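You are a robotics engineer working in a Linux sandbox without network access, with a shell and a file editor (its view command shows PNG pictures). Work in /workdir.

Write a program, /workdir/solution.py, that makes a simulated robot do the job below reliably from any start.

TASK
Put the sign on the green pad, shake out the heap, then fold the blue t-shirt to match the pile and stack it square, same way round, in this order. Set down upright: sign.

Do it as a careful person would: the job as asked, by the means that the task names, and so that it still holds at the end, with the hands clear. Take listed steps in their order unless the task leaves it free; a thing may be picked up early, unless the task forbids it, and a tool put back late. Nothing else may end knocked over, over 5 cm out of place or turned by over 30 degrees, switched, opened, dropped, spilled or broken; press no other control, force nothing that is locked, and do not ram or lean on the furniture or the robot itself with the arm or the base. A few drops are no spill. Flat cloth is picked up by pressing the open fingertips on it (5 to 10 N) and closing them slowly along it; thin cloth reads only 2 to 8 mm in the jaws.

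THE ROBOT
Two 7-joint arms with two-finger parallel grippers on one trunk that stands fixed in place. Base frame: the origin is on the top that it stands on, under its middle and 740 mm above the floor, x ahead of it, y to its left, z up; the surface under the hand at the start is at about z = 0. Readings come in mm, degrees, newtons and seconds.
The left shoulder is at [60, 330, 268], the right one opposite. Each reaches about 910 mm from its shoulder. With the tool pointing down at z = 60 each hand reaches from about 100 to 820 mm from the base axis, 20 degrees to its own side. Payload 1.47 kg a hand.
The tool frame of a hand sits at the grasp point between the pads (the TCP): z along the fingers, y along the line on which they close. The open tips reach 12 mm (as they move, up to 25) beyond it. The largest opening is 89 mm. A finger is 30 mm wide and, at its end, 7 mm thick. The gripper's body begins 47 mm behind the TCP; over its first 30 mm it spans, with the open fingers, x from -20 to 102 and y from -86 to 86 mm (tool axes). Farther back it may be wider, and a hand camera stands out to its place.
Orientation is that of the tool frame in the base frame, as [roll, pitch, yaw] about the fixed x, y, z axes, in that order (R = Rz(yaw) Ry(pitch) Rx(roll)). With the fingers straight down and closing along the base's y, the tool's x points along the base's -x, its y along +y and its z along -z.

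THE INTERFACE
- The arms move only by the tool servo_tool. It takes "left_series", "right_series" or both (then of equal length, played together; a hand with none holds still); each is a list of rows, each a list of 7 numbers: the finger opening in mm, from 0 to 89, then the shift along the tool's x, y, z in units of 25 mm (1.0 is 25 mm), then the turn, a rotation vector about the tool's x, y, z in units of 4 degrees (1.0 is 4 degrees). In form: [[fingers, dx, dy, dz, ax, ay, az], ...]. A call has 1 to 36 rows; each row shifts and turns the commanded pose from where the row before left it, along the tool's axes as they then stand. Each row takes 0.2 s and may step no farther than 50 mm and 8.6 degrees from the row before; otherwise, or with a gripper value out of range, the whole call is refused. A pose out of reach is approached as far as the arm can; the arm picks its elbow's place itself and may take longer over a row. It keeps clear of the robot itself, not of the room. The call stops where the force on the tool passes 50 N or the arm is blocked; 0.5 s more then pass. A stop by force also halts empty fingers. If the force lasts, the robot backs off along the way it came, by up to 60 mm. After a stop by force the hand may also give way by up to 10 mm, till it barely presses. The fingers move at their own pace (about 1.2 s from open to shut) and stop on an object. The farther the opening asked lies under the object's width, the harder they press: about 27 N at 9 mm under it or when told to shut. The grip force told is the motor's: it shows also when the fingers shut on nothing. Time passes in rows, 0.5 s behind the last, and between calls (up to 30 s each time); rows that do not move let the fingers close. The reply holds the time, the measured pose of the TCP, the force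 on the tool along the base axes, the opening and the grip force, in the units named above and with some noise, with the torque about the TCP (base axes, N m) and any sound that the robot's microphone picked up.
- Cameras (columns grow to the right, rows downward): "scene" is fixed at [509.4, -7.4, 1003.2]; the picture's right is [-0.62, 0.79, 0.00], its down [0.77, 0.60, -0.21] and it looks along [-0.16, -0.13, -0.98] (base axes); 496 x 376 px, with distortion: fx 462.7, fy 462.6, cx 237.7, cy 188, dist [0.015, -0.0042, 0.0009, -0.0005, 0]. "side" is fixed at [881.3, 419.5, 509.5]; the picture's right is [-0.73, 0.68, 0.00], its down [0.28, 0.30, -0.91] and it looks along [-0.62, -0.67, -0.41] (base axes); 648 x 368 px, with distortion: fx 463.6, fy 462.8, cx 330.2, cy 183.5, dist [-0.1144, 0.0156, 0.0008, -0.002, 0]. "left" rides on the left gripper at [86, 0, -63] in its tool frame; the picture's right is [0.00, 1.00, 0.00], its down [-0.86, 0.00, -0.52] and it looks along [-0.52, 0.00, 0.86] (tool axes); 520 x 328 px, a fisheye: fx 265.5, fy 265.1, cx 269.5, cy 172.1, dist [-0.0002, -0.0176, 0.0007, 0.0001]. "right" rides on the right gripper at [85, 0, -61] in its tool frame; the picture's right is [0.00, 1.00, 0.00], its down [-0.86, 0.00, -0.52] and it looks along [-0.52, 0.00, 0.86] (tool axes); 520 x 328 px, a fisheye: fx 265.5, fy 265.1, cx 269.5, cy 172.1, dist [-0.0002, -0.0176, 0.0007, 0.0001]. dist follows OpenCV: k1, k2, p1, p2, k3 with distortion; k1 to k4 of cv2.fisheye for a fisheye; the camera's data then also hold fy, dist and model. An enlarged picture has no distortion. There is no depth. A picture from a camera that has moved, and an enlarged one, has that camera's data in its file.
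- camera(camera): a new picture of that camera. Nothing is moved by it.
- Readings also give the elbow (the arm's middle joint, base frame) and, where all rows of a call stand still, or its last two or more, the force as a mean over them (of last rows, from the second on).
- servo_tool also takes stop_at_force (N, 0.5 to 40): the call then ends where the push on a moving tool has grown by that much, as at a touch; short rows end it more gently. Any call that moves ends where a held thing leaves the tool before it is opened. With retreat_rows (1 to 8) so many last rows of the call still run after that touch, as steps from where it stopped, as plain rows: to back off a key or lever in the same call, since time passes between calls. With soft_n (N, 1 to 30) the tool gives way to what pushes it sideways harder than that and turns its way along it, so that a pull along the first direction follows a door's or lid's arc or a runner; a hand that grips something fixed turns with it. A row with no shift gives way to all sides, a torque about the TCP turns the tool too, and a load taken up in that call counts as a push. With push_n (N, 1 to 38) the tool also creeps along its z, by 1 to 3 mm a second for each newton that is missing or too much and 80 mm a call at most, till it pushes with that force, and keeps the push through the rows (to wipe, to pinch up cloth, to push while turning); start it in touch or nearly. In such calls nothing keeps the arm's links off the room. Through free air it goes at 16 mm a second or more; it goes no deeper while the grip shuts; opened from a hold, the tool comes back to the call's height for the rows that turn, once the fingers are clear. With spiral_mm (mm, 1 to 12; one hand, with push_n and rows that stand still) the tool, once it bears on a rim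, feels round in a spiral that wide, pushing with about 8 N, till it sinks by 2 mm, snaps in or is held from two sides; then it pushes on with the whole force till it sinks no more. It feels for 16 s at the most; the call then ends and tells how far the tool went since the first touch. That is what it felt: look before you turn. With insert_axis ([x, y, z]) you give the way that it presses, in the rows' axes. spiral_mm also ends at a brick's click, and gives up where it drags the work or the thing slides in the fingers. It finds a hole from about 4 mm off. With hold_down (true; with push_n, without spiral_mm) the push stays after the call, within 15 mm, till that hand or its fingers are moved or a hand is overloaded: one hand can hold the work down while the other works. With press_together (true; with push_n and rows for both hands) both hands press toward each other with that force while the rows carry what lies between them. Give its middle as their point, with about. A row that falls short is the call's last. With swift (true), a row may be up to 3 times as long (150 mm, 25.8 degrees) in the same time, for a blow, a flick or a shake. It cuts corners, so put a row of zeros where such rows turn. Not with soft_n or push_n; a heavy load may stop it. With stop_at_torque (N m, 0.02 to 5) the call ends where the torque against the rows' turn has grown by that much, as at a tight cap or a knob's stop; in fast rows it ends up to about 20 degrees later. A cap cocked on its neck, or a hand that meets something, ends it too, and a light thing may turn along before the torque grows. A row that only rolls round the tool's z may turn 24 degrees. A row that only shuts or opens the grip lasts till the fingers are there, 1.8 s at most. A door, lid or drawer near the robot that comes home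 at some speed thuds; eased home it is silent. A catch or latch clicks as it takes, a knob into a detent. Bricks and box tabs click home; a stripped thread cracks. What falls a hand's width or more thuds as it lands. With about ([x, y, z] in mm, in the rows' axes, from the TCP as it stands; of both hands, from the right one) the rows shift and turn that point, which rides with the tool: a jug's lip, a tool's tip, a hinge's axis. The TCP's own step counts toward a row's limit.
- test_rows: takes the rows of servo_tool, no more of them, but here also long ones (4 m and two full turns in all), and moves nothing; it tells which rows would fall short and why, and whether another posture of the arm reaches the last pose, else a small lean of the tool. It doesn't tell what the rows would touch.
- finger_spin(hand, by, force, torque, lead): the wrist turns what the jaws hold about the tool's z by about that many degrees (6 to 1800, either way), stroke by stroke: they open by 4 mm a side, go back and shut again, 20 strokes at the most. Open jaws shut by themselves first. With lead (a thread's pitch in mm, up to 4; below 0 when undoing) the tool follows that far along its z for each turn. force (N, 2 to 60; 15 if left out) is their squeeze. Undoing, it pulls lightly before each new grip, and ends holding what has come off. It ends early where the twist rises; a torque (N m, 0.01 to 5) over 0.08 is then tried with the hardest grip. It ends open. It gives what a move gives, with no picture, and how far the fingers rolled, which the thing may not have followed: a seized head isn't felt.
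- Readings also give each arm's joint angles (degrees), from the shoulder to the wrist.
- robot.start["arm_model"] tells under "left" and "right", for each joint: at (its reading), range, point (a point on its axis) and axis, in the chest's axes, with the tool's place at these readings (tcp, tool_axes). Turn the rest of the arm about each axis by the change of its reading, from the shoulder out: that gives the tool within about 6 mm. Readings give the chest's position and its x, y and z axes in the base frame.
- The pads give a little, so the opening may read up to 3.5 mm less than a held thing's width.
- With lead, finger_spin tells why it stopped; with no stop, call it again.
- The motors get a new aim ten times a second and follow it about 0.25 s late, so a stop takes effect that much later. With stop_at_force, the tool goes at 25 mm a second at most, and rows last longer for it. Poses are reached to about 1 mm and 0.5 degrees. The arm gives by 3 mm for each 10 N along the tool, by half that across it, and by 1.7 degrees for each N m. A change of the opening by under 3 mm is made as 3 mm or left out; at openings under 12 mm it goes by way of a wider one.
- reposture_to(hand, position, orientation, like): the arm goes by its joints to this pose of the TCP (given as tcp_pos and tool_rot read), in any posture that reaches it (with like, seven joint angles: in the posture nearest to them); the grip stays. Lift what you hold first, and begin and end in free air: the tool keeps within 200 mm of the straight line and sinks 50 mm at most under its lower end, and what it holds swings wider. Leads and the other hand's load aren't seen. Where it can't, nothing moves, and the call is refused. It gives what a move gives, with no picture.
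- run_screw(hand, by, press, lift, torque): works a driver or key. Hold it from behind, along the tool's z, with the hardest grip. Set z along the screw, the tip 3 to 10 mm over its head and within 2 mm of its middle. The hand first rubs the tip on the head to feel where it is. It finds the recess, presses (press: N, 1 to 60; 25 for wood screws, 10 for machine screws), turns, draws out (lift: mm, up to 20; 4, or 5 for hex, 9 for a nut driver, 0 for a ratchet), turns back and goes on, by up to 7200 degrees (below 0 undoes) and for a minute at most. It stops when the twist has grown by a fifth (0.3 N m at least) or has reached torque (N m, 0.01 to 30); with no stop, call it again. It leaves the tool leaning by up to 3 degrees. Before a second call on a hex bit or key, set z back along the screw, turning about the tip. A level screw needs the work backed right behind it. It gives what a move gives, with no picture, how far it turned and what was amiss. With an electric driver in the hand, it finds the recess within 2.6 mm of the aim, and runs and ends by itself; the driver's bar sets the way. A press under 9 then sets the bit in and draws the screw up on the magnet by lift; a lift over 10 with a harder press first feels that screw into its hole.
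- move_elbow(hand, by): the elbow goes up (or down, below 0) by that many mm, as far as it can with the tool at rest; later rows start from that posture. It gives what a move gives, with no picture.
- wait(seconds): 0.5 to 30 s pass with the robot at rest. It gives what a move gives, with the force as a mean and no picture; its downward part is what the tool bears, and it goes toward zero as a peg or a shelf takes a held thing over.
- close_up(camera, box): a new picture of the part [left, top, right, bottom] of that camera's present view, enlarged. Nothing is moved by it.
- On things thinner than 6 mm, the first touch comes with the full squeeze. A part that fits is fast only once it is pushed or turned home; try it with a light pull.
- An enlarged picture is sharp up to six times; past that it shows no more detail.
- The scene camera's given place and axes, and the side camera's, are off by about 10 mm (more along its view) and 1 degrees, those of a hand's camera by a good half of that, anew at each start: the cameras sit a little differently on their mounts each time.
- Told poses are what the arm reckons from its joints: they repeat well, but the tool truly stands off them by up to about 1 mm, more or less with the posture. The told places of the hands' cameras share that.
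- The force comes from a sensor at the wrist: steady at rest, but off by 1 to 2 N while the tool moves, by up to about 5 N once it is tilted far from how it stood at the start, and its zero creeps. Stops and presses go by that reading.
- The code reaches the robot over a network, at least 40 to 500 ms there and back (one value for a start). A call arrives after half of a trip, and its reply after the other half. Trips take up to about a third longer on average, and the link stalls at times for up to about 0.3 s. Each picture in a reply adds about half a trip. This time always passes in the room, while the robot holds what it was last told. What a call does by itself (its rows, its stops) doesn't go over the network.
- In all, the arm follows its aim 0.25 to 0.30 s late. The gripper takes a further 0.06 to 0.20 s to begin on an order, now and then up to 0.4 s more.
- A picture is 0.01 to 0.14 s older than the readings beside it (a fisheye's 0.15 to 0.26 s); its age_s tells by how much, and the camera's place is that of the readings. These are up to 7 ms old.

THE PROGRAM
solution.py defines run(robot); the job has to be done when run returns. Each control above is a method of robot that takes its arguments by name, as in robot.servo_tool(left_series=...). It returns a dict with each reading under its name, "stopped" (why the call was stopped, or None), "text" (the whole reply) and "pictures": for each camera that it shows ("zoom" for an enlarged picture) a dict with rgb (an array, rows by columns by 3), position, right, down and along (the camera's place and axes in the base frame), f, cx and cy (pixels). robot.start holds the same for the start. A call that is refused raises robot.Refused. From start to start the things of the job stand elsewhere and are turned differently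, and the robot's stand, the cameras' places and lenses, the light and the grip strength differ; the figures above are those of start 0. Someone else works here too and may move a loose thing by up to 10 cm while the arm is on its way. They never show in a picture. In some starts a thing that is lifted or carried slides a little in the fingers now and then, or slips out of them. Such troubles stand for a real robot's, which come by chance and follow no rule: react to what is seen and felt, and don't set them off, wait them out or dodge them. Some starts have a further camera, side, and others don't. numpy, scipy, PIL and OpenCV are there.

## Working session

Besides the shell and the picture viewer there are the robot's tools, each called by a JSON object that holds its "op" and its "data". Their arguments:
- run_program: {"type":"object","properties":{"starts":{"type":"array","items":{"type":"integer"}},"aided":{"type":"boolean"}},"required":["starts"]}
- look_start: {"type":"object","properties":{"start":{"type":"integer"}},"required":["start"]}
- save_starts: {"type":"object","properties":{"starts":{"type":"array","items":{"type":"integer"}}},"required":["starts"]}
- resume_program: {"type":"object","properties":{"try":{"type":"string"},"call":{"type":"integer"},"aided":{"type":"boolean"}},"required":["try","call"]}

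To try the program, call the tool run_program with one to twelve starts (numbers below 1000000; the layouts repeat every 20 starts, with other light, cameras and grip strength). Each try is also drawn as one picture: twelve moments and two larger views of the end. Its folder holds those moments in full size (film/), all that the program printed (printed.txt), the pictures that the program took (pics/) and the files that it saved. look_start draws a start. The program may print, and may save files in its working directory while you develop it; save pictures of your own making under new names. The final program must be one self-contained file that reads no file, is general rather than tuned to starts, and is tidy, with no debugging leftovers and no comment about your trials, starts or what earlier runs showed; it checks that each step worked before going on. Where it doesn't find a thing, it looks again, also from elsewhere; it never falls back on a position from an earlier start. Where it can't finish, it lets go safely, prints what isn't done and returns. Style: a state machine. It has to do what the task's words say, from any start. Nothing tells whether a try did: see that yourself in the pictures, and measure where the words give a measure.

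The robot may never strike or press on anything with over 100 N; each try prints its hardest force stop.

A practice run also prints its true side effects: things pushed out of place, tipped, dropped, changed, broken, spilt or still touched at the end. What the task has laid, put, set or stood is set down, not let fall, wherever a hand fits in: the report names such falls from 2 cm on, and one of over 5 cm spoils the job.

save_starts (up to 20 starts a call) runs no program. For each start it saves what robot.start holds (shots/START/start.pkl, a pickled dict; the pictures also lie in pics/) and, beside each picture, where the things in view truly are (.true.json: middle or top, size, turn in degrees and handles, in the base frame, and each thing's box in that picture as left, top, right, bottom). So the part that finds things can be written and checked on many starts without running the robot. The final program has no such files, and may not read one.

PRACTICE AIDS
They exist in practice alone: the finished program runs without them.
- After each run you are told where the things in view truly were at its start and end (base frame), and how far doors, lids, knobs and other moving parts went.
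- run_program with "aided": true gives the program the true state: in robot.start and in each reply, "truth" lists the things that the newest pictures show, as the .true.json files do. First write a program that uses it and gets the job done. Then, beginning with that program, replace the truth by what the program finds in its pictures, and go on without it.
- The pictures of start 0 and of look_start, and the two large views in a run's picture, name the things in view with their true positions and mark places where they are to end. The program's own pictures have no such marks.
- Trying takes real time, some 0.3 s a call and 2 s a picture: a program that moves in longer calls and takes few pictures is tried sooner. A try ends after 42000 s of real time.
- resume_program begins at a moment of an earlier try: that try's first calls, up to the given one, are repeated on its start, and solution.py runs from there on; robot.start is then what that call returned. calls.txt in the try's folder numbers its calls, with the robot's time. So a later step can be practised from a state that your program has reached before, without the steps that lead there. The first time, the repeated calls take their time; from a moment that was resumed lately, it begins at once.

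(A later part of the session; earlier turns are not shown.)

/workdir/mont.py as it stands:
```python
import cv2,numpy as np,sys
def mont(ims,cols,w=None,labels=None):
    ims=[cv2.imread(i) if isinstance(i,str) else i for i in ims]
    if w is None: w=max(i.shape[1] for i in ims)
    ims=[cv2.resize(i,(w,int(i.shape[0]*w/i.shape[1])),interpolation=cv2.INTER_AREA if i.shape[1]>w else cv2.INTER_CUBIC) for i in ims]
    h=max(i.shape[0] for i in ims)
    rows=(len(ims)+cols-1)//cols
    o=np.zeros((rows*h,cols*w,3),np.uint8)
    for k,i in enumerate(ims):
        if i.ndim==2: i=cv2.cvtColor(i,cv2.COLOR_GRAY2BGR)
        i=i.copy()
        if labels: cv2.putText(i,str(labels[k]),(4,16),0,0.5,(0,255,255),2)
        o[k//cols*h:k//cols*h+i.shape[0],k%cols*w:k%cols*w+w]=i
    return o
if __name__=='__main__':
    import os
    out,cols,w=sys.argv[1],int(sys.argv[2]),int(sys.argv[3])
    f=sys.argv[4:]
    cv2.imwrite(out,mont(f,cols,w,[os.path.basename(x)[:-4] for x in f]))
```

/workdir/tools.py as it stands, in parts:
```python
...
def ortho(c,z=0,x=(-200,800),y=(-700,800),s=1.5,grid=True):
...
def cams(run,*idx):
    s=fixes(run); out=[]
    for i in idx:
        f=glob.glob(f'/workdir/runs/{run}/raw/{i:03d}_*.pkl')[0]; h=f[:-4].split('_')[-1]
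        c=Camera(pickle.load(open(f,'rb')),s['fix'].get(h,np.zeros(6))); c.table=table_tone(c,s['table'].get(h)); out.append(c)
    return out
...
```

View /workdir/v/b.jpg

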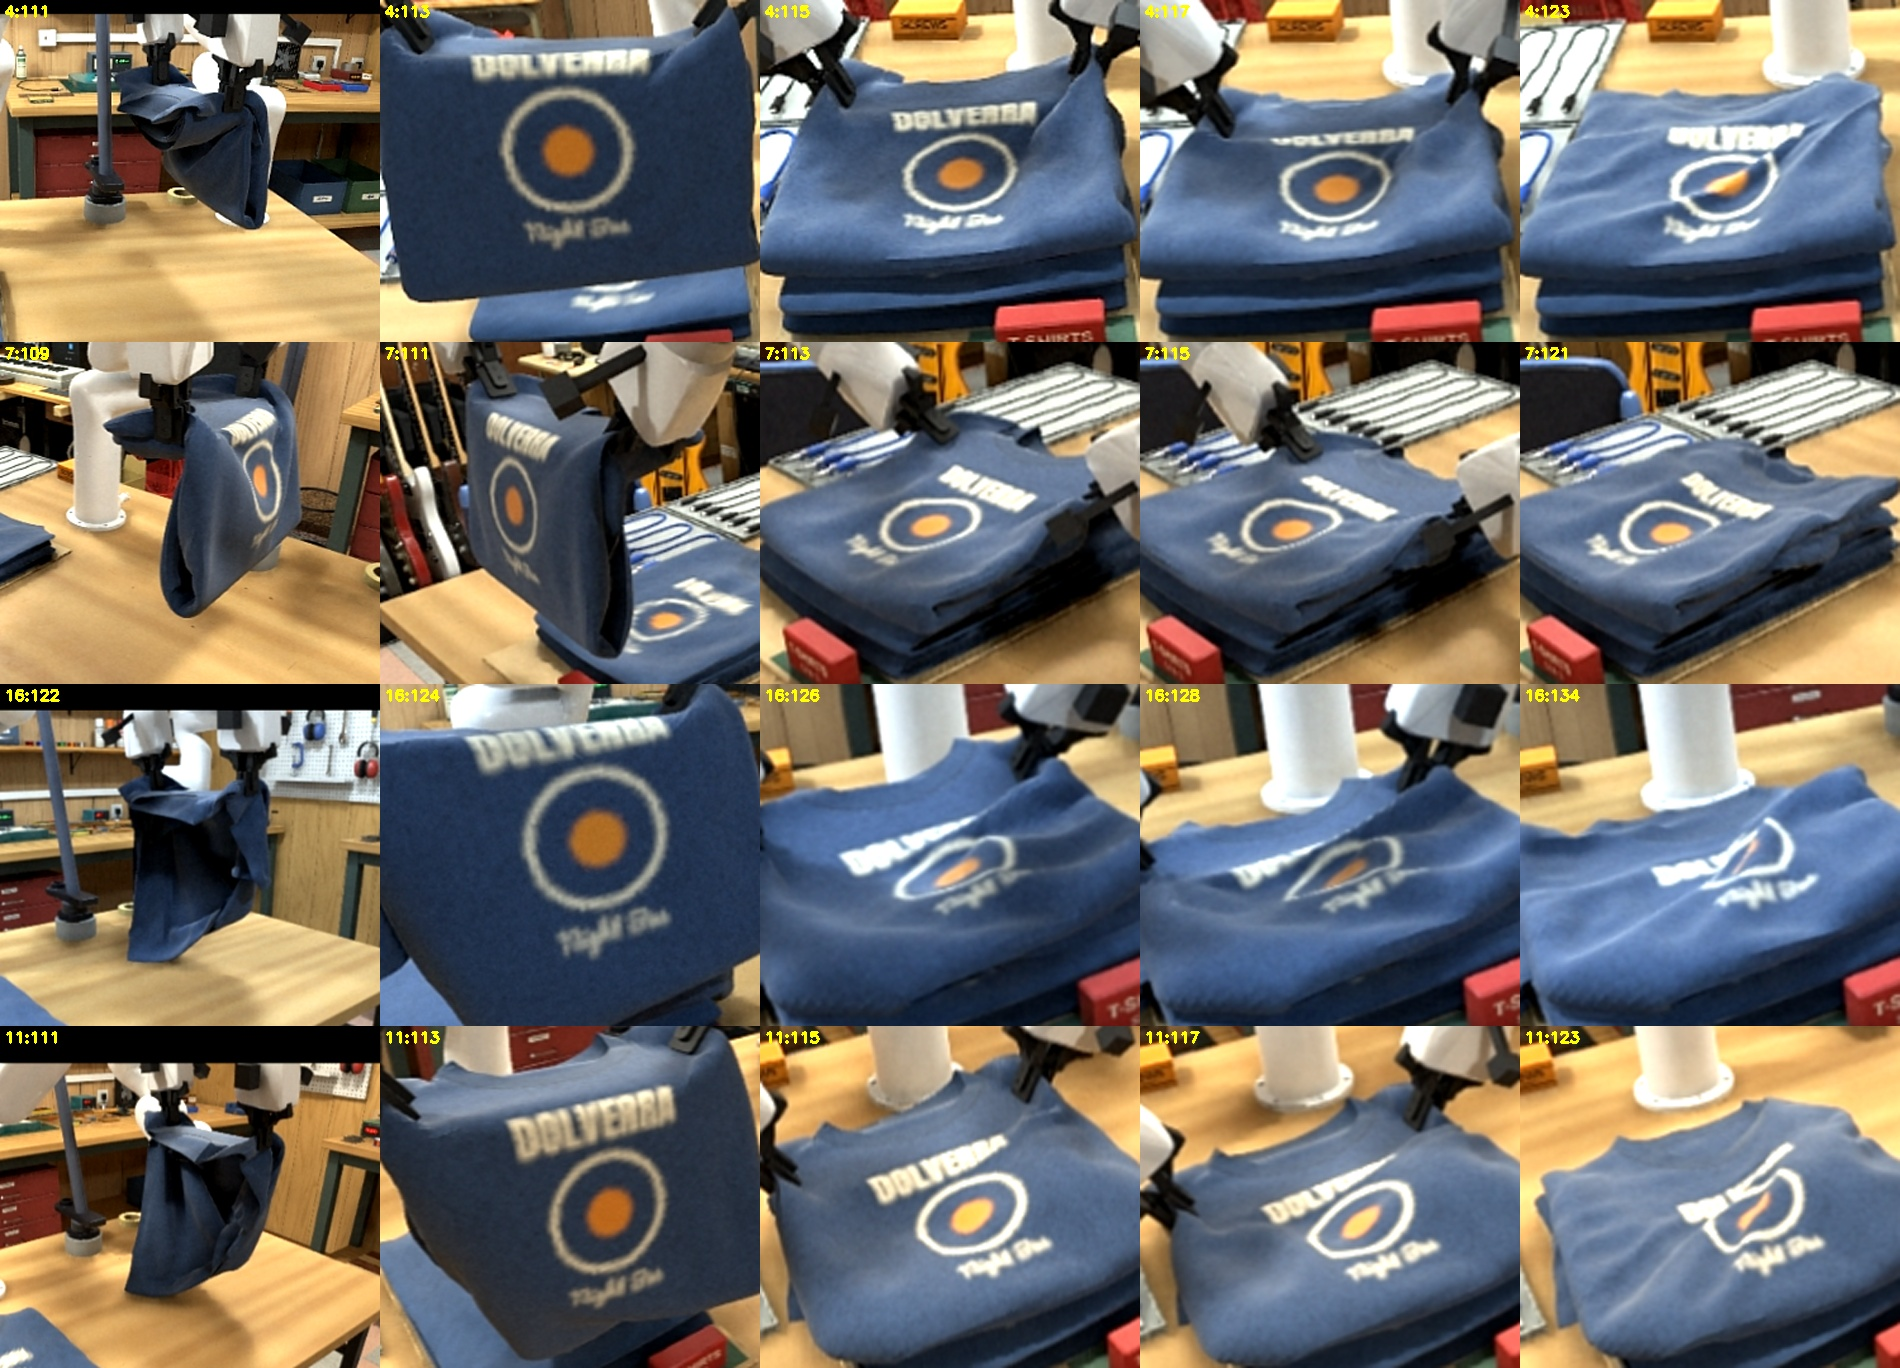

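View /workdir/v/c.jpg

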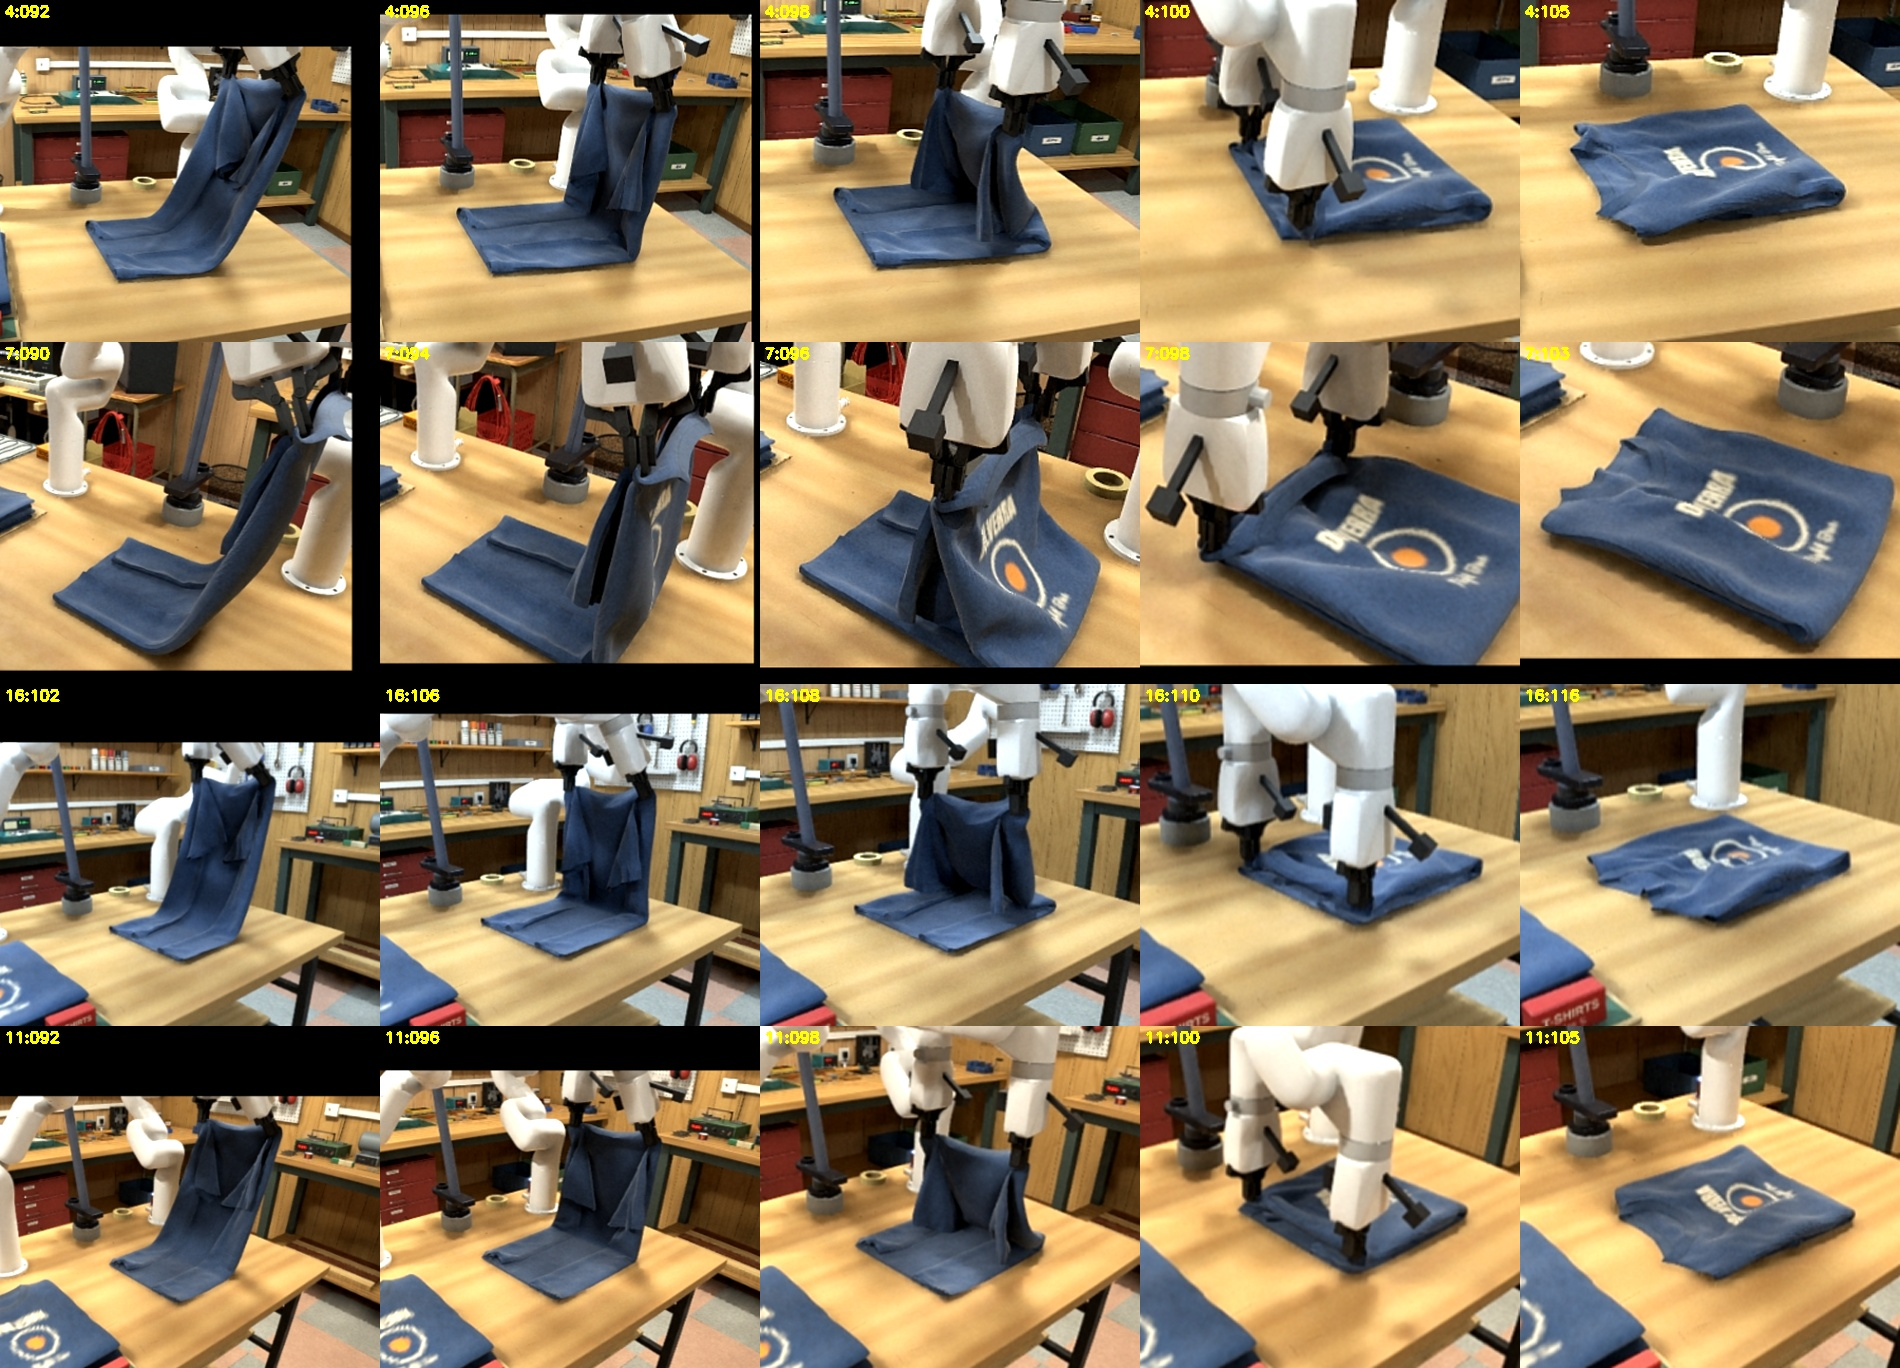

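View /workdir/v/a.jpg

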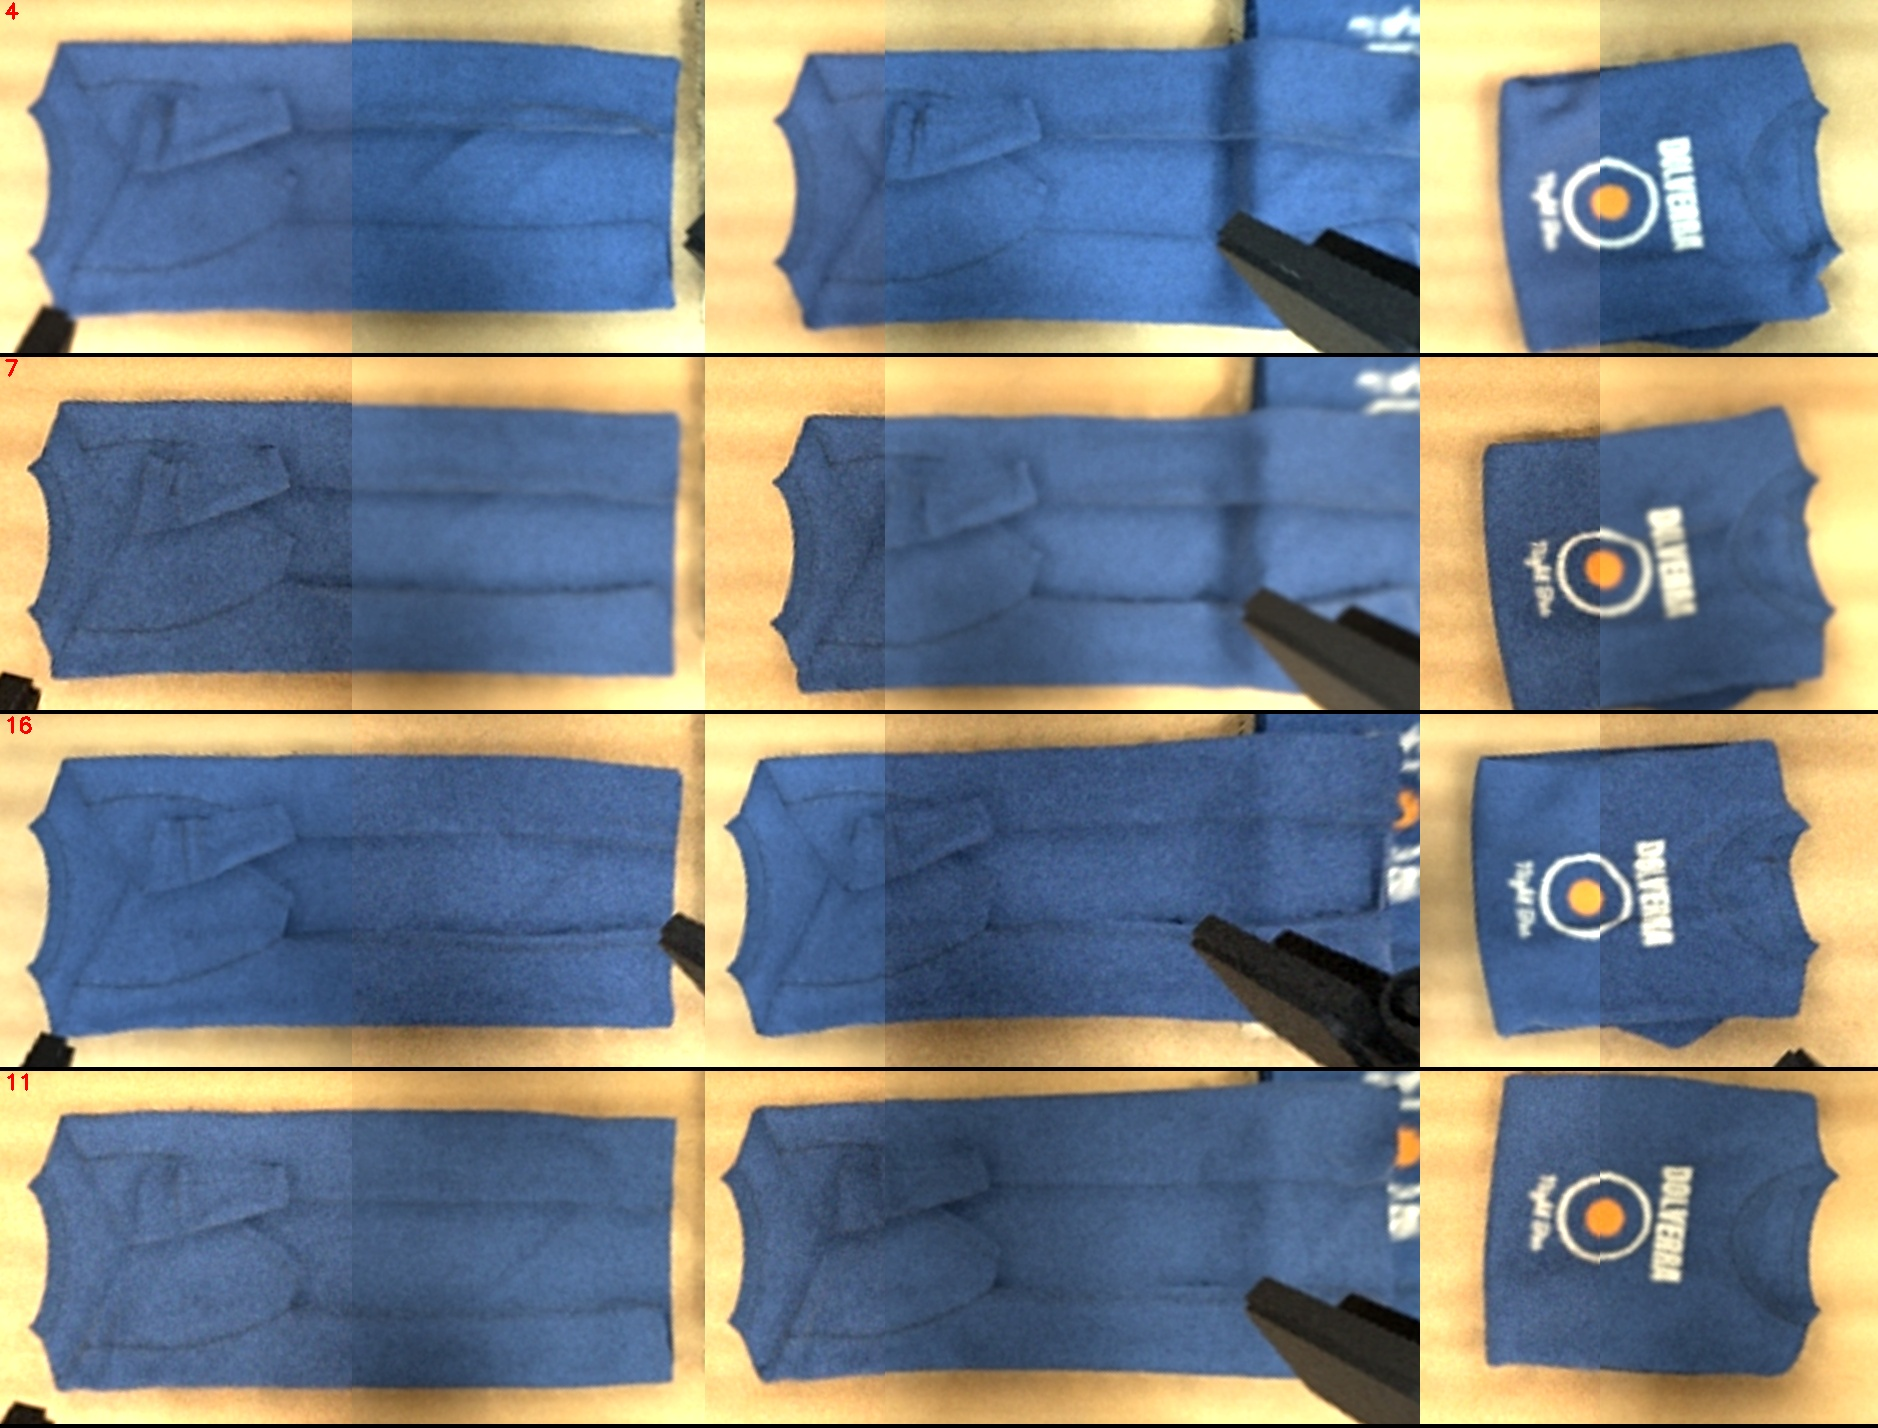

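```bash
cd /workdir; for s in 4 7 16 11; do echo "=== $s"; sed -n '/== pull_strip/,/== stack/p' runs/022_start$s/log.txt | cut -c1-250; done
```

```text
=== 4
== pull_strip 1
 #78 look_from real 3124 t=160.7  | l [379, 250, 516, -14, 14, -4] F[0.2, -0.1, 0.0] w36.0 | r [312, -72, 519, 46, 16, 17] F[-0.8, -1.1, 0.2] w35.6
   #79 truth [[396, -236, 21], [301, -217, 15], [413, 308, 5], [414, 315, 24]] neck [350, 422, 3] top 31.0 open 0.53
   #80 truth [[396, -236, 21], [301, -217, 15], [413, 308, 5], [414, 315, 24]] neck [350, 422, 3] top 31.0 open 0.53
   #80 cloth area 184516 ink 0
packet [354. 101.] [674. 280.] 89.7 9
corners [[-331.0, -110.0], [-324.0, 117.0]]
 #81 pinch real 3144 t=164.5  | l [461, -231, 4, -10, 0, 0] F[0.2, 0.0, 0.3] w39.6 | r [235, -222, 7, -1, 0, 0] F[-0.3, -0.1, 0.2] w39.6
 #82 pinch real 3235 t=167.6  | l [462, -232, 4, -10, 0, 0] F[-0.1, 1.4, 6.1] w4.3 | r [236, -222, 3, 0, 0, 0] F[-0.6, 0.4, 6.2] w4.1
 #83 carry real 3325 t=170.4  | l [480, -384, 69, -10, 18, -31] F[-0.3, 0.3, -0.2] w4.1 | r [251, -384, 71, 0, 0, 0] F[-0.1, 0.3, -0.4] w4.1
   #84 truth [[418, -393, 73], [307, -392, 83], [421, 134, 5], [423, 141, 24]] neck [355, 246, 4] top 98.0 open 0.53
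 #85 let_go real 3410 t=173.6  | l [479, -415, 158, -11, 21, -38] F[0.0, 0.1, -0.1] w36.0 | r [251, -414, 161, 0, 0, 0] F[-0.1, 0.2, -0.8] w35.6
== fold_collar 1
 #86 look_from real 3450 t=176.1  | l [380, 251, 517, -14, 14, -4] F[0.1, 0.1, 0.2] w36.0 | r [312, -70, 517, 46, 16, 17] F[-1.1, -1.4, 0.2] w36.0
   #87 truth [[382, -436, 60], [305, -421, 61], [401, 80, 5], [403, 87, 24]] neck [338, 194, 3] top 71.0 open 0.52
   #88 truth [[382, -436, 60], [305, -421, 61], [401, 80, 5], [403, 87, 24]] neck [338, 194, 3] top 71.0 open 0.52
   #88 cloth area 126324 ink 0
packet [344. -17.] [460. 284.] 90.6 5
corners [[187.0, 123.0], [185.0, -120.0]]
 #89 pinch real 3519 t=181.0  | l [219, 171, 6, 0, 0, 0] F[0.1, 0.0, 0.2] w48.0 | r [461, 169, 4, 11, 0, 0] F[-0.2, -0.2, 0.9] w48.0
 #90 pinch real 3927 t=188.7  | l [220, 169, 4, 0, 0, 0] F[-0.2, 0.2, 5.7] w6.4 | r [463, 169, 3, 10, 0, 0] F[-0.6, -2.7, 6.9] w4.1
 #91 carry real 4020 t=191.8  | l [217, 300, 399, 0, 0, 0] F[0.5, 0.0, -0.5] w4.1 | r [463, 302, 395, 11, 19, 30] F[-1.9, -2.1, -0.3] w2.4
   #92 truth [[375, -37, 15], [287, -27, 15], [372, 282, 281], [449, 238, 229]] neck [330, 316, 409] top 438.0 open 0.3
 #93 carry real 4109 t=193.5  | l [217, 265, 321, 0, 0, 0] F[0.5, 0.0, -0.4] w4.1 | r [462, 267, 318, 11, 12, 18] F[-1.2, -1.4, -0.1] w2.4
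   #94 truth [[375, -38, 15], [287, -27, 15], [309, 274, 168], [476, 226, 155]] neck [331, 283, 331] top 357.0 open 0.28
   #95 truth [[375, -38, 15], [287, -27, 15], [301, 274, 165], [480, 224, 156]] neck [331, 283, 331] top 357.0 open 0.28
   #95 cloth area 121824 ink 52
held 68 hem [[434.0, -42.0], [404.0, -42.0], [374.0, -41.0], [344.0, -43.0], [314.0, -42.0], [284.0, -43.0], [254.0, -43.0]]
   #96 truth [[375, -38, 15], [287, -27, 15], [302, 275, 166], [480, 229, 156]] neck [331, 283, 331] top 357.0 open 0.28
 #97 carry real 4332 t=196.8  | l [217, 158, 224, 0, 0, 0] F[0.4, -0.2, -0.1] w4.1 | r [463, 159, 222, 10, 0, 0] F[-0.7, 0.0, 0.0] w2.4
   #98 truth [[375, -38, 15], [287, -27, 15], [257, 92, 64], [467, 136, 62]] neck [333, 178, 232] top 252.0 open 0.29
 #99 carry real 4541 t=199.5  | l [219, -23, 25, 0, 0, 0] F[0.9, 0.2, 2.0] w4.1 | r [465, -22, 22, 11, 0, 0] F[-1.1, 0.6, 0.6] w2.4
   #100 truth [[375, -40, 15], [290, -31, 15], [214, 68, 8], [455, 96, 9]] neck [335, -6, 35] top 53.0 open 0.27
 #101 let_go real 4762 t=203.5  | l [220, -113, 104, 1, 0, 0] F[0.4, -0.1, -0.2] w40.0 | r [467, -113, 101, 11, 0, 0] F[-0.2, -0.4, -0.4] w40.5
== stack 1
=== 7
== pull_strip 1
 #76 look_from real 3098 t=158.8  | l [380, 249, 517, -14, 14, -4] F[0.1, 0.3, -0.3] w36.0 | r [313, -69, 520, 46, 16, 17] F[-0.1, 0.3, -0.1] w36.0
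   #77 truth [[394, -237, 20], [294, -224, 20], [409, 311, 6], [410, 316, 27]] neck [347, 423, 2] top 30.0 open 0.55
   #78 truth [[394, -237, 20], [294, -224, 20], [409, 311, 6], [410, 316, 27]] neck [347, 423, 2] top 30.0 open 0.55
   #78 cloth area 185992 ink 0
packet [349. 100.] [676. 281.] 89.4 9
corners [[-329.0, -115.0], [-326.0, 120.0]]
 #79 pinch real 3122 t=162.8  | l [459, -231, 4, -11, 0, 0] F[0.2, -0.2, 1.6] w40.0 | r [224, -223, 8, -1, -1, 0] F[-0.1, 0.4, 0.3] w40.0
 #80 pinch real 3210 t=166.3  | l [460, -232, 4, -11, 0, 0] F[-0.2, 1.4, 6.4] w4.1 | r [226, -222, 4, -1, 0, 0] F[-0.4, 0.7, 5.8] w5.2
 #81 carry real 3286 t=169.0  | l [479, -386, 70, -11, 18, -31] F[-0.3, 1.3, -2.5] w3.6 | r [240, -384, 72, -1, -1, 0] F[0.2, 0.7, 0.0] w5.2
   #82 truth [[430, -381, 91], [303, -391, 91], [414, 136, 6], [415, 141, 28]] neck [349, 247, 3] top 94.0 open 0.54
 #83 let_go real 3370 t=172.0  | l [479, -414, 156, -10, 22, -38] F[1.1, 1.0, -3.7] w35.6 | r [240, -413, 162, -1, 0, -1] F[-0.1, 0.1, 0.2] w36.0
== fold_collar 1
 #84 look_from real 3390 t=174.6  | l [381, 249, 522, -14, 14, -4] F[0.1, 0.2, -0.4] w35.6 | r [309, -69, 517, 46, 17, 17] F[-0.3, 0.5, 0.0] w36.0
   #85 truth [[383, -442, 65], [299, -420, 64], [394, 85, 6], [396, 90, 27]] neck [334, 198, 3] top 68.0 open 0.53
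   #86 truth [[383, -442, 65], [299, -420, 64], [394, 85, 6], [396, 90, 27]] neck [334, 198, 3] top 68.0 open 0.53
   #86 cloth area 127768 ink 0
packet [336. -18.] [467. 282.] 90.2 5
corners [[186.0, 125.0], [183.0, -121.0]]
 #87 pinch real 3442 t=179.1  | l [212, 168, 11, 0, 0, 0] F[-0.1, 0.0, 0.0] w55.6 | r [456, 165, 5, 10, 0, 0] F[-0.4, 0.2, 0.5] w56.0
 #88 pinch real 3638 t=183.1  | l [213, 165, 4, 0, 0, 0] F[0.2, 0.1, 7.8] w7.6 | r [458, 166, 5, 10, 0, 0] F[0.5, -0.3, 7.0] w3.6
 #89 carry real 3852 t=187.0  | l [210, 299, 399, 0, 0, 1] F[1.3, 0.0, -0.7] w6.4 | r [459, 301, 394, 10, 19, 30] F[-1.2, 0.2, -0.6] w2.8
   #90 truth [[368, -33, 20], [280, -18, 20], [285, 272, 255], [436, 237, 237]] neck [334, 325, 401] top 426.0 open 0.3
 #91 carry real 3911 t=188.8  | l [210, 265, 311, 0, 0, 1] F[1.2, 0.0, -0.3] w6.4 | r [460, 265, 313, 10, 12, 18] F[-1.2, 0.2, -0.2] w2.8
   #92 truth [[367, -33, 20], [280, -18, 20], [274, 231, 164], [485, 225, 166]] neck [334, 290, 312] top 338.0 open 0.28
   #93 truth [[367, -33, 20], [280, -18, 20], [271, 218, 164], [485, 219, 166]] neck [334, 290, 312] top 338.0 open 0.28
   #93 cloth area 135756 ink 200
held 78 hem [[427.0, -39.0], [397.0, -39.0], [367.0, -39.0], [337.0, -41.0], [307.0, -40.0], [277.0, -40.0], [247.0, -37.0]]
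   #94 truth [[367, -33, 20], [280, -18, 20], [274, 232, 164], [487, 230, 166]] neck [334, 290, 312] top 338.0 open 0.28
 #95 carry real 3998 t=191.6  | l [210, 166, 216, 0, 0, 1] F[1.0, 0.4, -0.2] w6.4 | r [461, 164, 219, 10, 0, 0] F[-0.9, 0.4, -0.1] w2.8
   #96 truth [[368, -33, 20], [280, -18, 20], [237, 96, 69], [481, 136, 75]] neck [334, 187, 210] top 243.0 open 0.28
 #97 carry real 4136 t=194.2  | l [210, -7, 23, 0, 0, 1] F[0.9, 0.6, 1.9] w6.9 | r [461, -10, 26, 10, 0, 0] F[-1.6, 0.7, 0.7] w2.8
   #98 truth [[367, -34, 20], [282, -22, 17], [205, 72, 9], [435, 75, 8]] neck [334, 17, 31] top 50.0 open 0.27
 #99 let_go real 4489 t=198.7  | l [211, -98, 108, 0, 0, 0] F[-0.1, -0.4, 0.1] w39.6 | r [461, -101, 113, 10, 0, 0] F[-0.2, 0.5, -0.3] w40.0
== stack 1
=== 16
== pull_strip 1
 #88 look_from real 3548 t=201.8  | l [379, 250, 516, -14, 14, -4] F[-0.3, -0.4, -0.3] w36.1 | r [308, -71, 517, 46, 17, 17] F[-0.1, 0.6, 0.2] w35.6
   #89 truth [[400, -238, 11], [298, -222, 19], [411, 311, 6], [406, 315, 13]] neck [347, 423, 3] top 28.0 open 0.54
   #90 truth [[400, -238, 11], [298, -222, 19], [411, 311, 6], [406, 315, 13]] neck [347, 423, 3] top 28.0 open 0.54
   #90 cloth area 186740 ink 0
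packet [354. 101.] [675. 282.] 89.9 12
corners [[-333.0, -111.0], [-326.0, 122.0]]
 #91 pinch real 3580 t=206.2  | l [462, -232, 4, -10, 0, 0] F[0.0, -1.0, 1.1] w40.0 | r [232, -226, 6, 0, 0, 0] F[0.1, -0.1, 0.7] w39.6
 #92 pinch real 3759 t=209.6  | l [463, -232, 4, -10, 0, 0] F[-0.9, 0.9, 5.8] w3.5 | r [234, -225, 4, 0, 0, 0] F[0.7, 1.7, 4.6] w3.5
 #93 carry real 3885 t=212.4  | l [482, -387, 71, -10, 18, -31] F[-0.7, -0.2, 0.2] w3.5 | r [248, -388, 72, 0, 0, 0] F[0.5, 0.5, -0.1] w3.3
   #94 truth [[432, -394, 83], [310, -393, 85], [414, 136, 6], [408, 139, 13]] neck [347, 247, 3] top 95.0 open 0.54
 #95 let_go real 3972 t=215.8  | l [482, -415, 159, -10, 22, -40] F[-0.2, -0.6, -0.9] w35.6 | r [248, -417, 161, 0, 0, 0] F[0.4, 0.2, -0.5] w35.2
== fold_collar 1
 #96 look_from real 3979 t=218.5  | l [380, 253, 515, -14, 14, -4] F[-0.1, -0.5, -0.2] w35.6 | r [312, -69, 517, 46, 16, 17] F[-0.1, 0.5, 0.0] w35.6
   #97 truth [[422, -409, 56], [311, -395, 70], [414, 136, 6], [408, 139, 13]] neck [347, 247, 3] top 71.0 open 0.54
   #98 truth [[422, -409, 56], [311, -395, 70], [414, 136, 6], [408, 139, 13]] neck [347, 247, 3] top 71.0 open 0.54
   #98 cloth area 143556 ink 0
packet [360.   5.] [521. 283.] 92.7 11
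corners [[222.0, 126.0], [210.0, -123.0]]
 #99 pinch real 4006 t=224.0  | l [223, 222, 3, 2, 0, 0] F[-0.2, -1.0, 1.7] w47.5 | r [472, 219, 3, 13, 0, 0] F[0.5, 0.5, 1.8] w47.5
 #100 pinch real 4644 t=232.4  | l [225, 221, 4, 3, 0, -1] F[-0.3, -0.2, 7.0] w5.9 | r [473, 220, 4, 12, 0, 0] F[1.0, -1.8, 6.9] w4.4
 #101 carry real 4789 t=235.6  | l [219, 317, 410, 3, 0, 0] F[0.0, -0.5, -0.9] w4.4 | r [468, 330, 406, 13, 22, 36] F[-0.6, 0.7, -0.6] w2.4
   #102 truth [[424, -18, 10], [314, -7, 19], [345, 305, 266], [464, 277, 233]] neck [331, 354, 407] top 434.0 open 0.31
 #103 carry real 4912 t=237.8  | l [221, 283, 321, 3, 0, 0] F[-0.1, -0.2, -0.7] w4.4 | r [470, 295, 317, 13, 15, 24] F[-0.3, 0.5, -0.4] w2.4
   #104 truth [[424, -18, 10], [313, -7, 19], [313, 293, 165], [485, 252, 152]] neck [333, 321, 319] top 344.0 open 0.29
   #105 truth [[424, -18, 10], [313, -7, 19], [310, 283, 163], [491, 265, 152]] neck [333, 321, 319] top 344.0 open 0.29
   #105 cloth area 143032 ink 0
held 69 hem [[451.0, -18.0], [421.0, -19.0], [391.0, -20.0], [361.0, -21.0], [331.0, -22.0], [301.0, -22.0], [271.0, -25.0]]
   #106 truth [[424, -18, 10], [313, -7, 19], [311, 286, 163], [489, 262, 152]] neck [333, 321, 319] top 344.0 open 0.29
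 #107 carry real 5089 t=241.5  | l [225, 172, 224, 3, 0, 0] F[0.0, -0.3, -0.6] w4.4 | r [475, 185, 222, 13, 2, 4] F[-0.1, 0.0, -0.4] w2.4
   #108 truth [[424, -18, 10], [313, -7, 19], [252, 91, 68], [479, 142, 61]] neck [339, 209, 226] top 245.0 open 0.29
 #109 carry real 5193 t=244.6  | l [233, -6, 23, 3, 0, 1] F[0.0, 0.4, 0.8] w4.4 | r [485, 5, 21, 13, 0, 0] F[-0.2, 0.6, 0.6] w2.4
   #110 truth [[425, -24, 9], [315, -12, 16], [227, 80, 12], [487, 110, 9]] neck [348, 20, 39] top 52.0 open 0.27
 #111 let_go real 5326 t=248.4  | l [236, -87, 101, 2, 0, 0] F[-0.2, -0.4, -0.2] w23.5 | r [489, -74, 99, 13, 0, 0] F[0.0, 0.4, -0.3] w24.4
== stack 1
=== 11
== pull_strip 1
 #78 look_from real 3377 t=182.4  | l [380, 251, 517, -14, 14, -4] F[0.1, 0.3, 0.1] w35.6 | r [311, -69, 518, 46, 17, 17] F[-0.2, 0.9, 0.1] w36.4
   #79 truth [[393, -234, 9], [291, -223, 20], [406, 296, 5], [417, 323, 20]] neck [344, 424, 2] top 26.0 open 0.56
   #80 truth [[393, -234, 9], [291, -223, 20], [406, 296, 5], [417, 323, 20]] neck [344, 424, 2] top 26.0 open 0.56
   #80 cloth area 188536 ink 0
packet [353. 101.] [672. 288.] 90.0 4
corners [[-328.0, -117.0], [-324.0, 120.0]]
 #81 pinch real 3434 t=188.4  | l [467, -226, 4, -10, 0, 0] F[-0.1, -0.4, 2.0] w39.6 | r [231, -223, 7, 0, 0, 0] F[-0.1, 0.5, 1.5] w40.4
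 #82 pinch real 3767 t=195.6  | l [468, -226, 4, -10, 0, 0] F[0.3, 0.5, 5.0] w4.0 | r [232, -223, 4, 0, 0, 0] F[-1.0, 0.1, 6.6] w3.6
 #83 carry real 3885 t=198.4  | l [488, -382, 69, -10, 19, -31] F[-0.1, 0.7, 0.0] w3.6 | r [248, -382, 73, 0, -1, 0] F[0.1, 0.4, -0.1] w2.8
   #84 truth [[425, -403, 67], [293, -395, 79], [418, 123, 5], [429, 150, 20]] neck [353, 252, 2] top 92.0 open 0.55
 #85 let_go real 3991 t=202.5  | l [488, -412, 159, -9, 22, -38] F[0.0, 0.5, -0.1] w35.6 | r [247, -412, 163, 0, 0, 0] F[0.2, 0.4, 0.4] w35.6
== fold_collar 1
 #86 look_from real 3998 t=205.1  | l [377, 250, 517, -14, 15, -4] F[0.1, 0.4, 0.1] w35.6 | r [311, -69, 517, 46, 16, 17] F[-0.4, 0.3, 0.6] w35.6
   #87 truth [[420, -404, 51], [295, -395, 64], [418, 123, 5], [429, 150, 20]] neck [353, 252, 2] top 78.0 open 0.56
   #88 truth [[420, -404, 51], [295, -395, 64], [418, 123, 5], [429, 150, 20]] neck [353, 252, 2] top 78.0 open 0.56
   #88 cloth area 144464 ink 0
packet [368.   8.] [517. 287.] 91.6 10
corners [[219.0, 125.0], [216.0, -118.0]]
 #89 pinch real 4031 t=209.3  | l [234, 222, 5, 2, 0, 0] F[-0.2, -0.1, 0.4] w43.6 | r [480, 226, 4, 11, 0, 0] F[-0.2, -0.5, 0.9] w44.0
 #90 pinch real 4706 t=217.2  | l [236, 221, 4, 2, 0, 0] F[0.3, 0.1, 7.2] w6.4 | r [481, 226, 4, 12, 0, 0] F[0.2, -0.9, 7.5] w3.2
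 #91 carry real 4864 t=220.4  | l [233, 296, 398, 2, -1, 0] F[-0.1, -0.1, -0.6] w5.2 | r [481, 302, 394, 11, 21, 32] F[-0.2, 0.6, -0.4] w2.4
   #92 truth [[412, -58, 9], [295, -54, 18], [267, 246, 233], [487, 230, 223]] neck [345, 323, 401] top 426.0 open 0.33
 #93 carry real 4988 t=222.3  | l [234, 261, 325, 2, -1, 0] F[0.0, 0.1, 0.0] w5.2 | r [481, 267, 321, 12, 15, 21] F[-0.4, 0.3, 0.0] w2.4
   #94 truth [[412, -58, 9], [295, -54, 18], [262, 203, 160], [517, 239, 139]] neck [345, 289, 328] top 345.0 open 0.3
   #95 truth [[412, -58, 9], [295, -54, 18], [246, 204, 163], [514, 235, 140]] neck [345, 289, 328] top 345.0 open 0.3
   #95 cloth area 137692 ink 0
held 65 hem [[456.0, -60.0], [426.0, -58.0], [396.0, -54.0], [366.0, -59.0], [336.0, -61.0], [306.0, -65.0], [276.0, -64.0]]
   #96 truth [[412, -58, 9], [295, -54, 18], [256, 202, 161], [515, 236, 140]] neck [345, 289, 328] top 345.0 open 0.3
 #97 carry real 5138 t=226.4  | l [237, 135, 226, 2, -1, 0] F[0.0, 0.1, -0.1] w5.2 | r [484, 142, 222, 12, 0, 0] F[-0.3, 0.6, -0.3] w2.4
   #98 truth [[412, -58, 9], [295, -54, 18], [272, 68, 63], [497, 120, 36]] neck [349, 163, 229] top 242.0 open 0.3
 #99 carry real 5254 t=229.7  | l [241, -47, 23, 2, 0, 0] F[0.0, 1.0, 1.8] w5.2 | r [490, -42, 27, 12, 0, 0] F[-0.7, 0.7, 0.7] w2.8
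   #100 truth [[412, -61, 8], [296, -58, 16], [266, 55, 8], [507, 106, 3]] neck [355, -23, 41] top 50.0 open 0.27
 #101 let_go real 5383 t=233.6  | l [244, -136, 105, 2, 0, 0] F[-0.3, -0.3, 0.3] w40.0 | r [492, -132, 109, 12, 0, 0] F[-0.5, 0.4, -0.2] w39.6
== stack 1
```

```bash
cd /workdir; cat tools.py; cat > t9.py <<'E'
import sys
from tools import *
run=sys.argv[1]; ims=[];lab=[]
for s in sys.argv[2:]:
    k=int(os.path.basename(sorted(glob.glob(f'runs/{run}_start{s}/states/???_fold_collar.pkl'))[-1])[:3])
    i=[int(os.path.basename(f)[:3]) for f in sorted(glob.glob(f'runs/{run}_start{s}/raw/*_left.pkl'))]; i=[x for x in i if x>k][1]
    a,b=cams(f'{run}_start{s}',i,i+1)
    for c in (a,b): ims.append(np.ascontiguousarray(c.rgb[...,::-1])); lab.append(f'{s}:{i}')
    for c in (a,b): ims.append(ortho(c,6,(130,580),(-150,350),1.0,True)); lab.append(f'{s}:{i}')
cv2.imwrite('v/a.jpg',mont(ims,4,470,lab))
E
python3 t9.py 022 4 7 16 11
```

```text
import pickle,glob,os,sys,cv2,json,time,numpy as np
exec(open('/workdir/src/base.py').read()); exec(open('/workdir/src/see.py').read())
from mont import mont
def cam(f,fix=np.zeros(6)):
    c=Camera(pickle.load(open(f,'rb')),fix); c.table=table_tone(c,table_tone(c)); return c
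def ortho(c,z=0,x=(-200,800),y=(-700,800),s=1.5,grid=True):
    xs=np.arange(x[1],x[0],-s); ys=np.arange(y[1],y[0],-s)
    X,Y=np.meshgrid(xs,ys,indexing='ij')
    uv=c.project(np.stack([X,Y,np.full_like(X,z)],-1)).astype(np.float32)
    im=cv2.remap(np.ascontiguousarray(c.rgb[...,::-1]),uv[...,0],uv[...,1],cv2.INTER_CUBIC)
    if grid:
        for gx in range(int(np.ceil(x[0]/100))*100,x[1],100):
            for gy in range(int(np.ceil(y[0]/100))*100,y[1],100):
                p=(int((y[1]-gy)/s),int((x[1]-gx)/s)); cv2.circle(im,p,2,(0,255,255) if gx and gy else (0,0,255),-1)
    return im
def sheet(run,pat,out='v/a.jpg',cols=3,w=600):
    fs=[f for f in sorted(glob.glob(f'/workdir/runs/{run}/raw/*.pkl')) if any(p in os.path.basename(f) for p in pat) and '000_' not in f]
    cv2.imwrite(out,mont([np.ascontiguousarray(pickle.load(open(f,'rb'))['rgb'][...,::-1]) for f in fs],cols,w,[os.path.basename(f)[:-4] for f in fs]))
def draw(view,cloth=None,lie=None,pts=(),crop=(60,760,-620,560),s=1.0):
    u,w,br=np.moveaxis(view.tone+vec(-.6,-.19,5.0),-1,0); r=br-(u+w)/3
    im=np.clip(np.exp(np.stack([r+u,r+w,r],-1))-4,0,255).astype(np.uint8)
    im=np.ascontiguousarray(cv2.resize(im,None,fx=s,fy=s,interpolation=cv2.INTER_CUBIC))
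    P=lambda p:tuple(np.rint((cell(p)[::-1]+.5)*s-.5).astype(int).tolist())
    if cloth is not None:
        for p,f in zip(cloth.outline,cloth.free): cv2.circle(im,P(p),1 if s>1.4 else 0,(255,255,255) if f else (255,0,255),-1)
    if lie is not None:
        for p,m in zip(lie.place(MODEL),lie.met): cv2.circle(im,P(p),1,(0,255,0) if m else (0,0,255),-1)
    for k,p in enumerate(pts): cv2.circle(im,P(p),4,(0,255,255) if k==0 else (255,255,0),1)
    a=P((crop[0],crop[2])); b=P((crop[1],crop[3]))
    return np.ascontiguousarray(im[a[1]:b[1],a[0]:b[0]][::-1,::-1])
def fixes(run):
    return pickle.load(open(sorted(glob.glob(f'/workdir/runs/{run}/states/*'))[-1],'rb'))
def cams(run,*idx):
    s=fixes(run); out=[]
    for i in idx:
        f=glob.glob(f'/workdir/runs/{run}/raw/{i:03d}_*.pkl')[0]; h=f[:-4].split('_')[-1]
        c=Camera(pickle.load(open(f,'rb')),s['fix'].get(h,np.zeros(6))); c.table=table_tone(c,s['table'].get(h)); out.append(c)
    return out
def cloth_of(run,*idx,z=4):
    s=fixes(run)['job']; cs=cams(run,*idx); view=TopView(cs,z); on=GRID[...,0]<s['far_edge']; view.bare&=on
    m=blobs(view.blue&on&~Box(*s['pile'][1:]).region(25),5000)[0]
    return cs,view,Cloth(view,m)
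```

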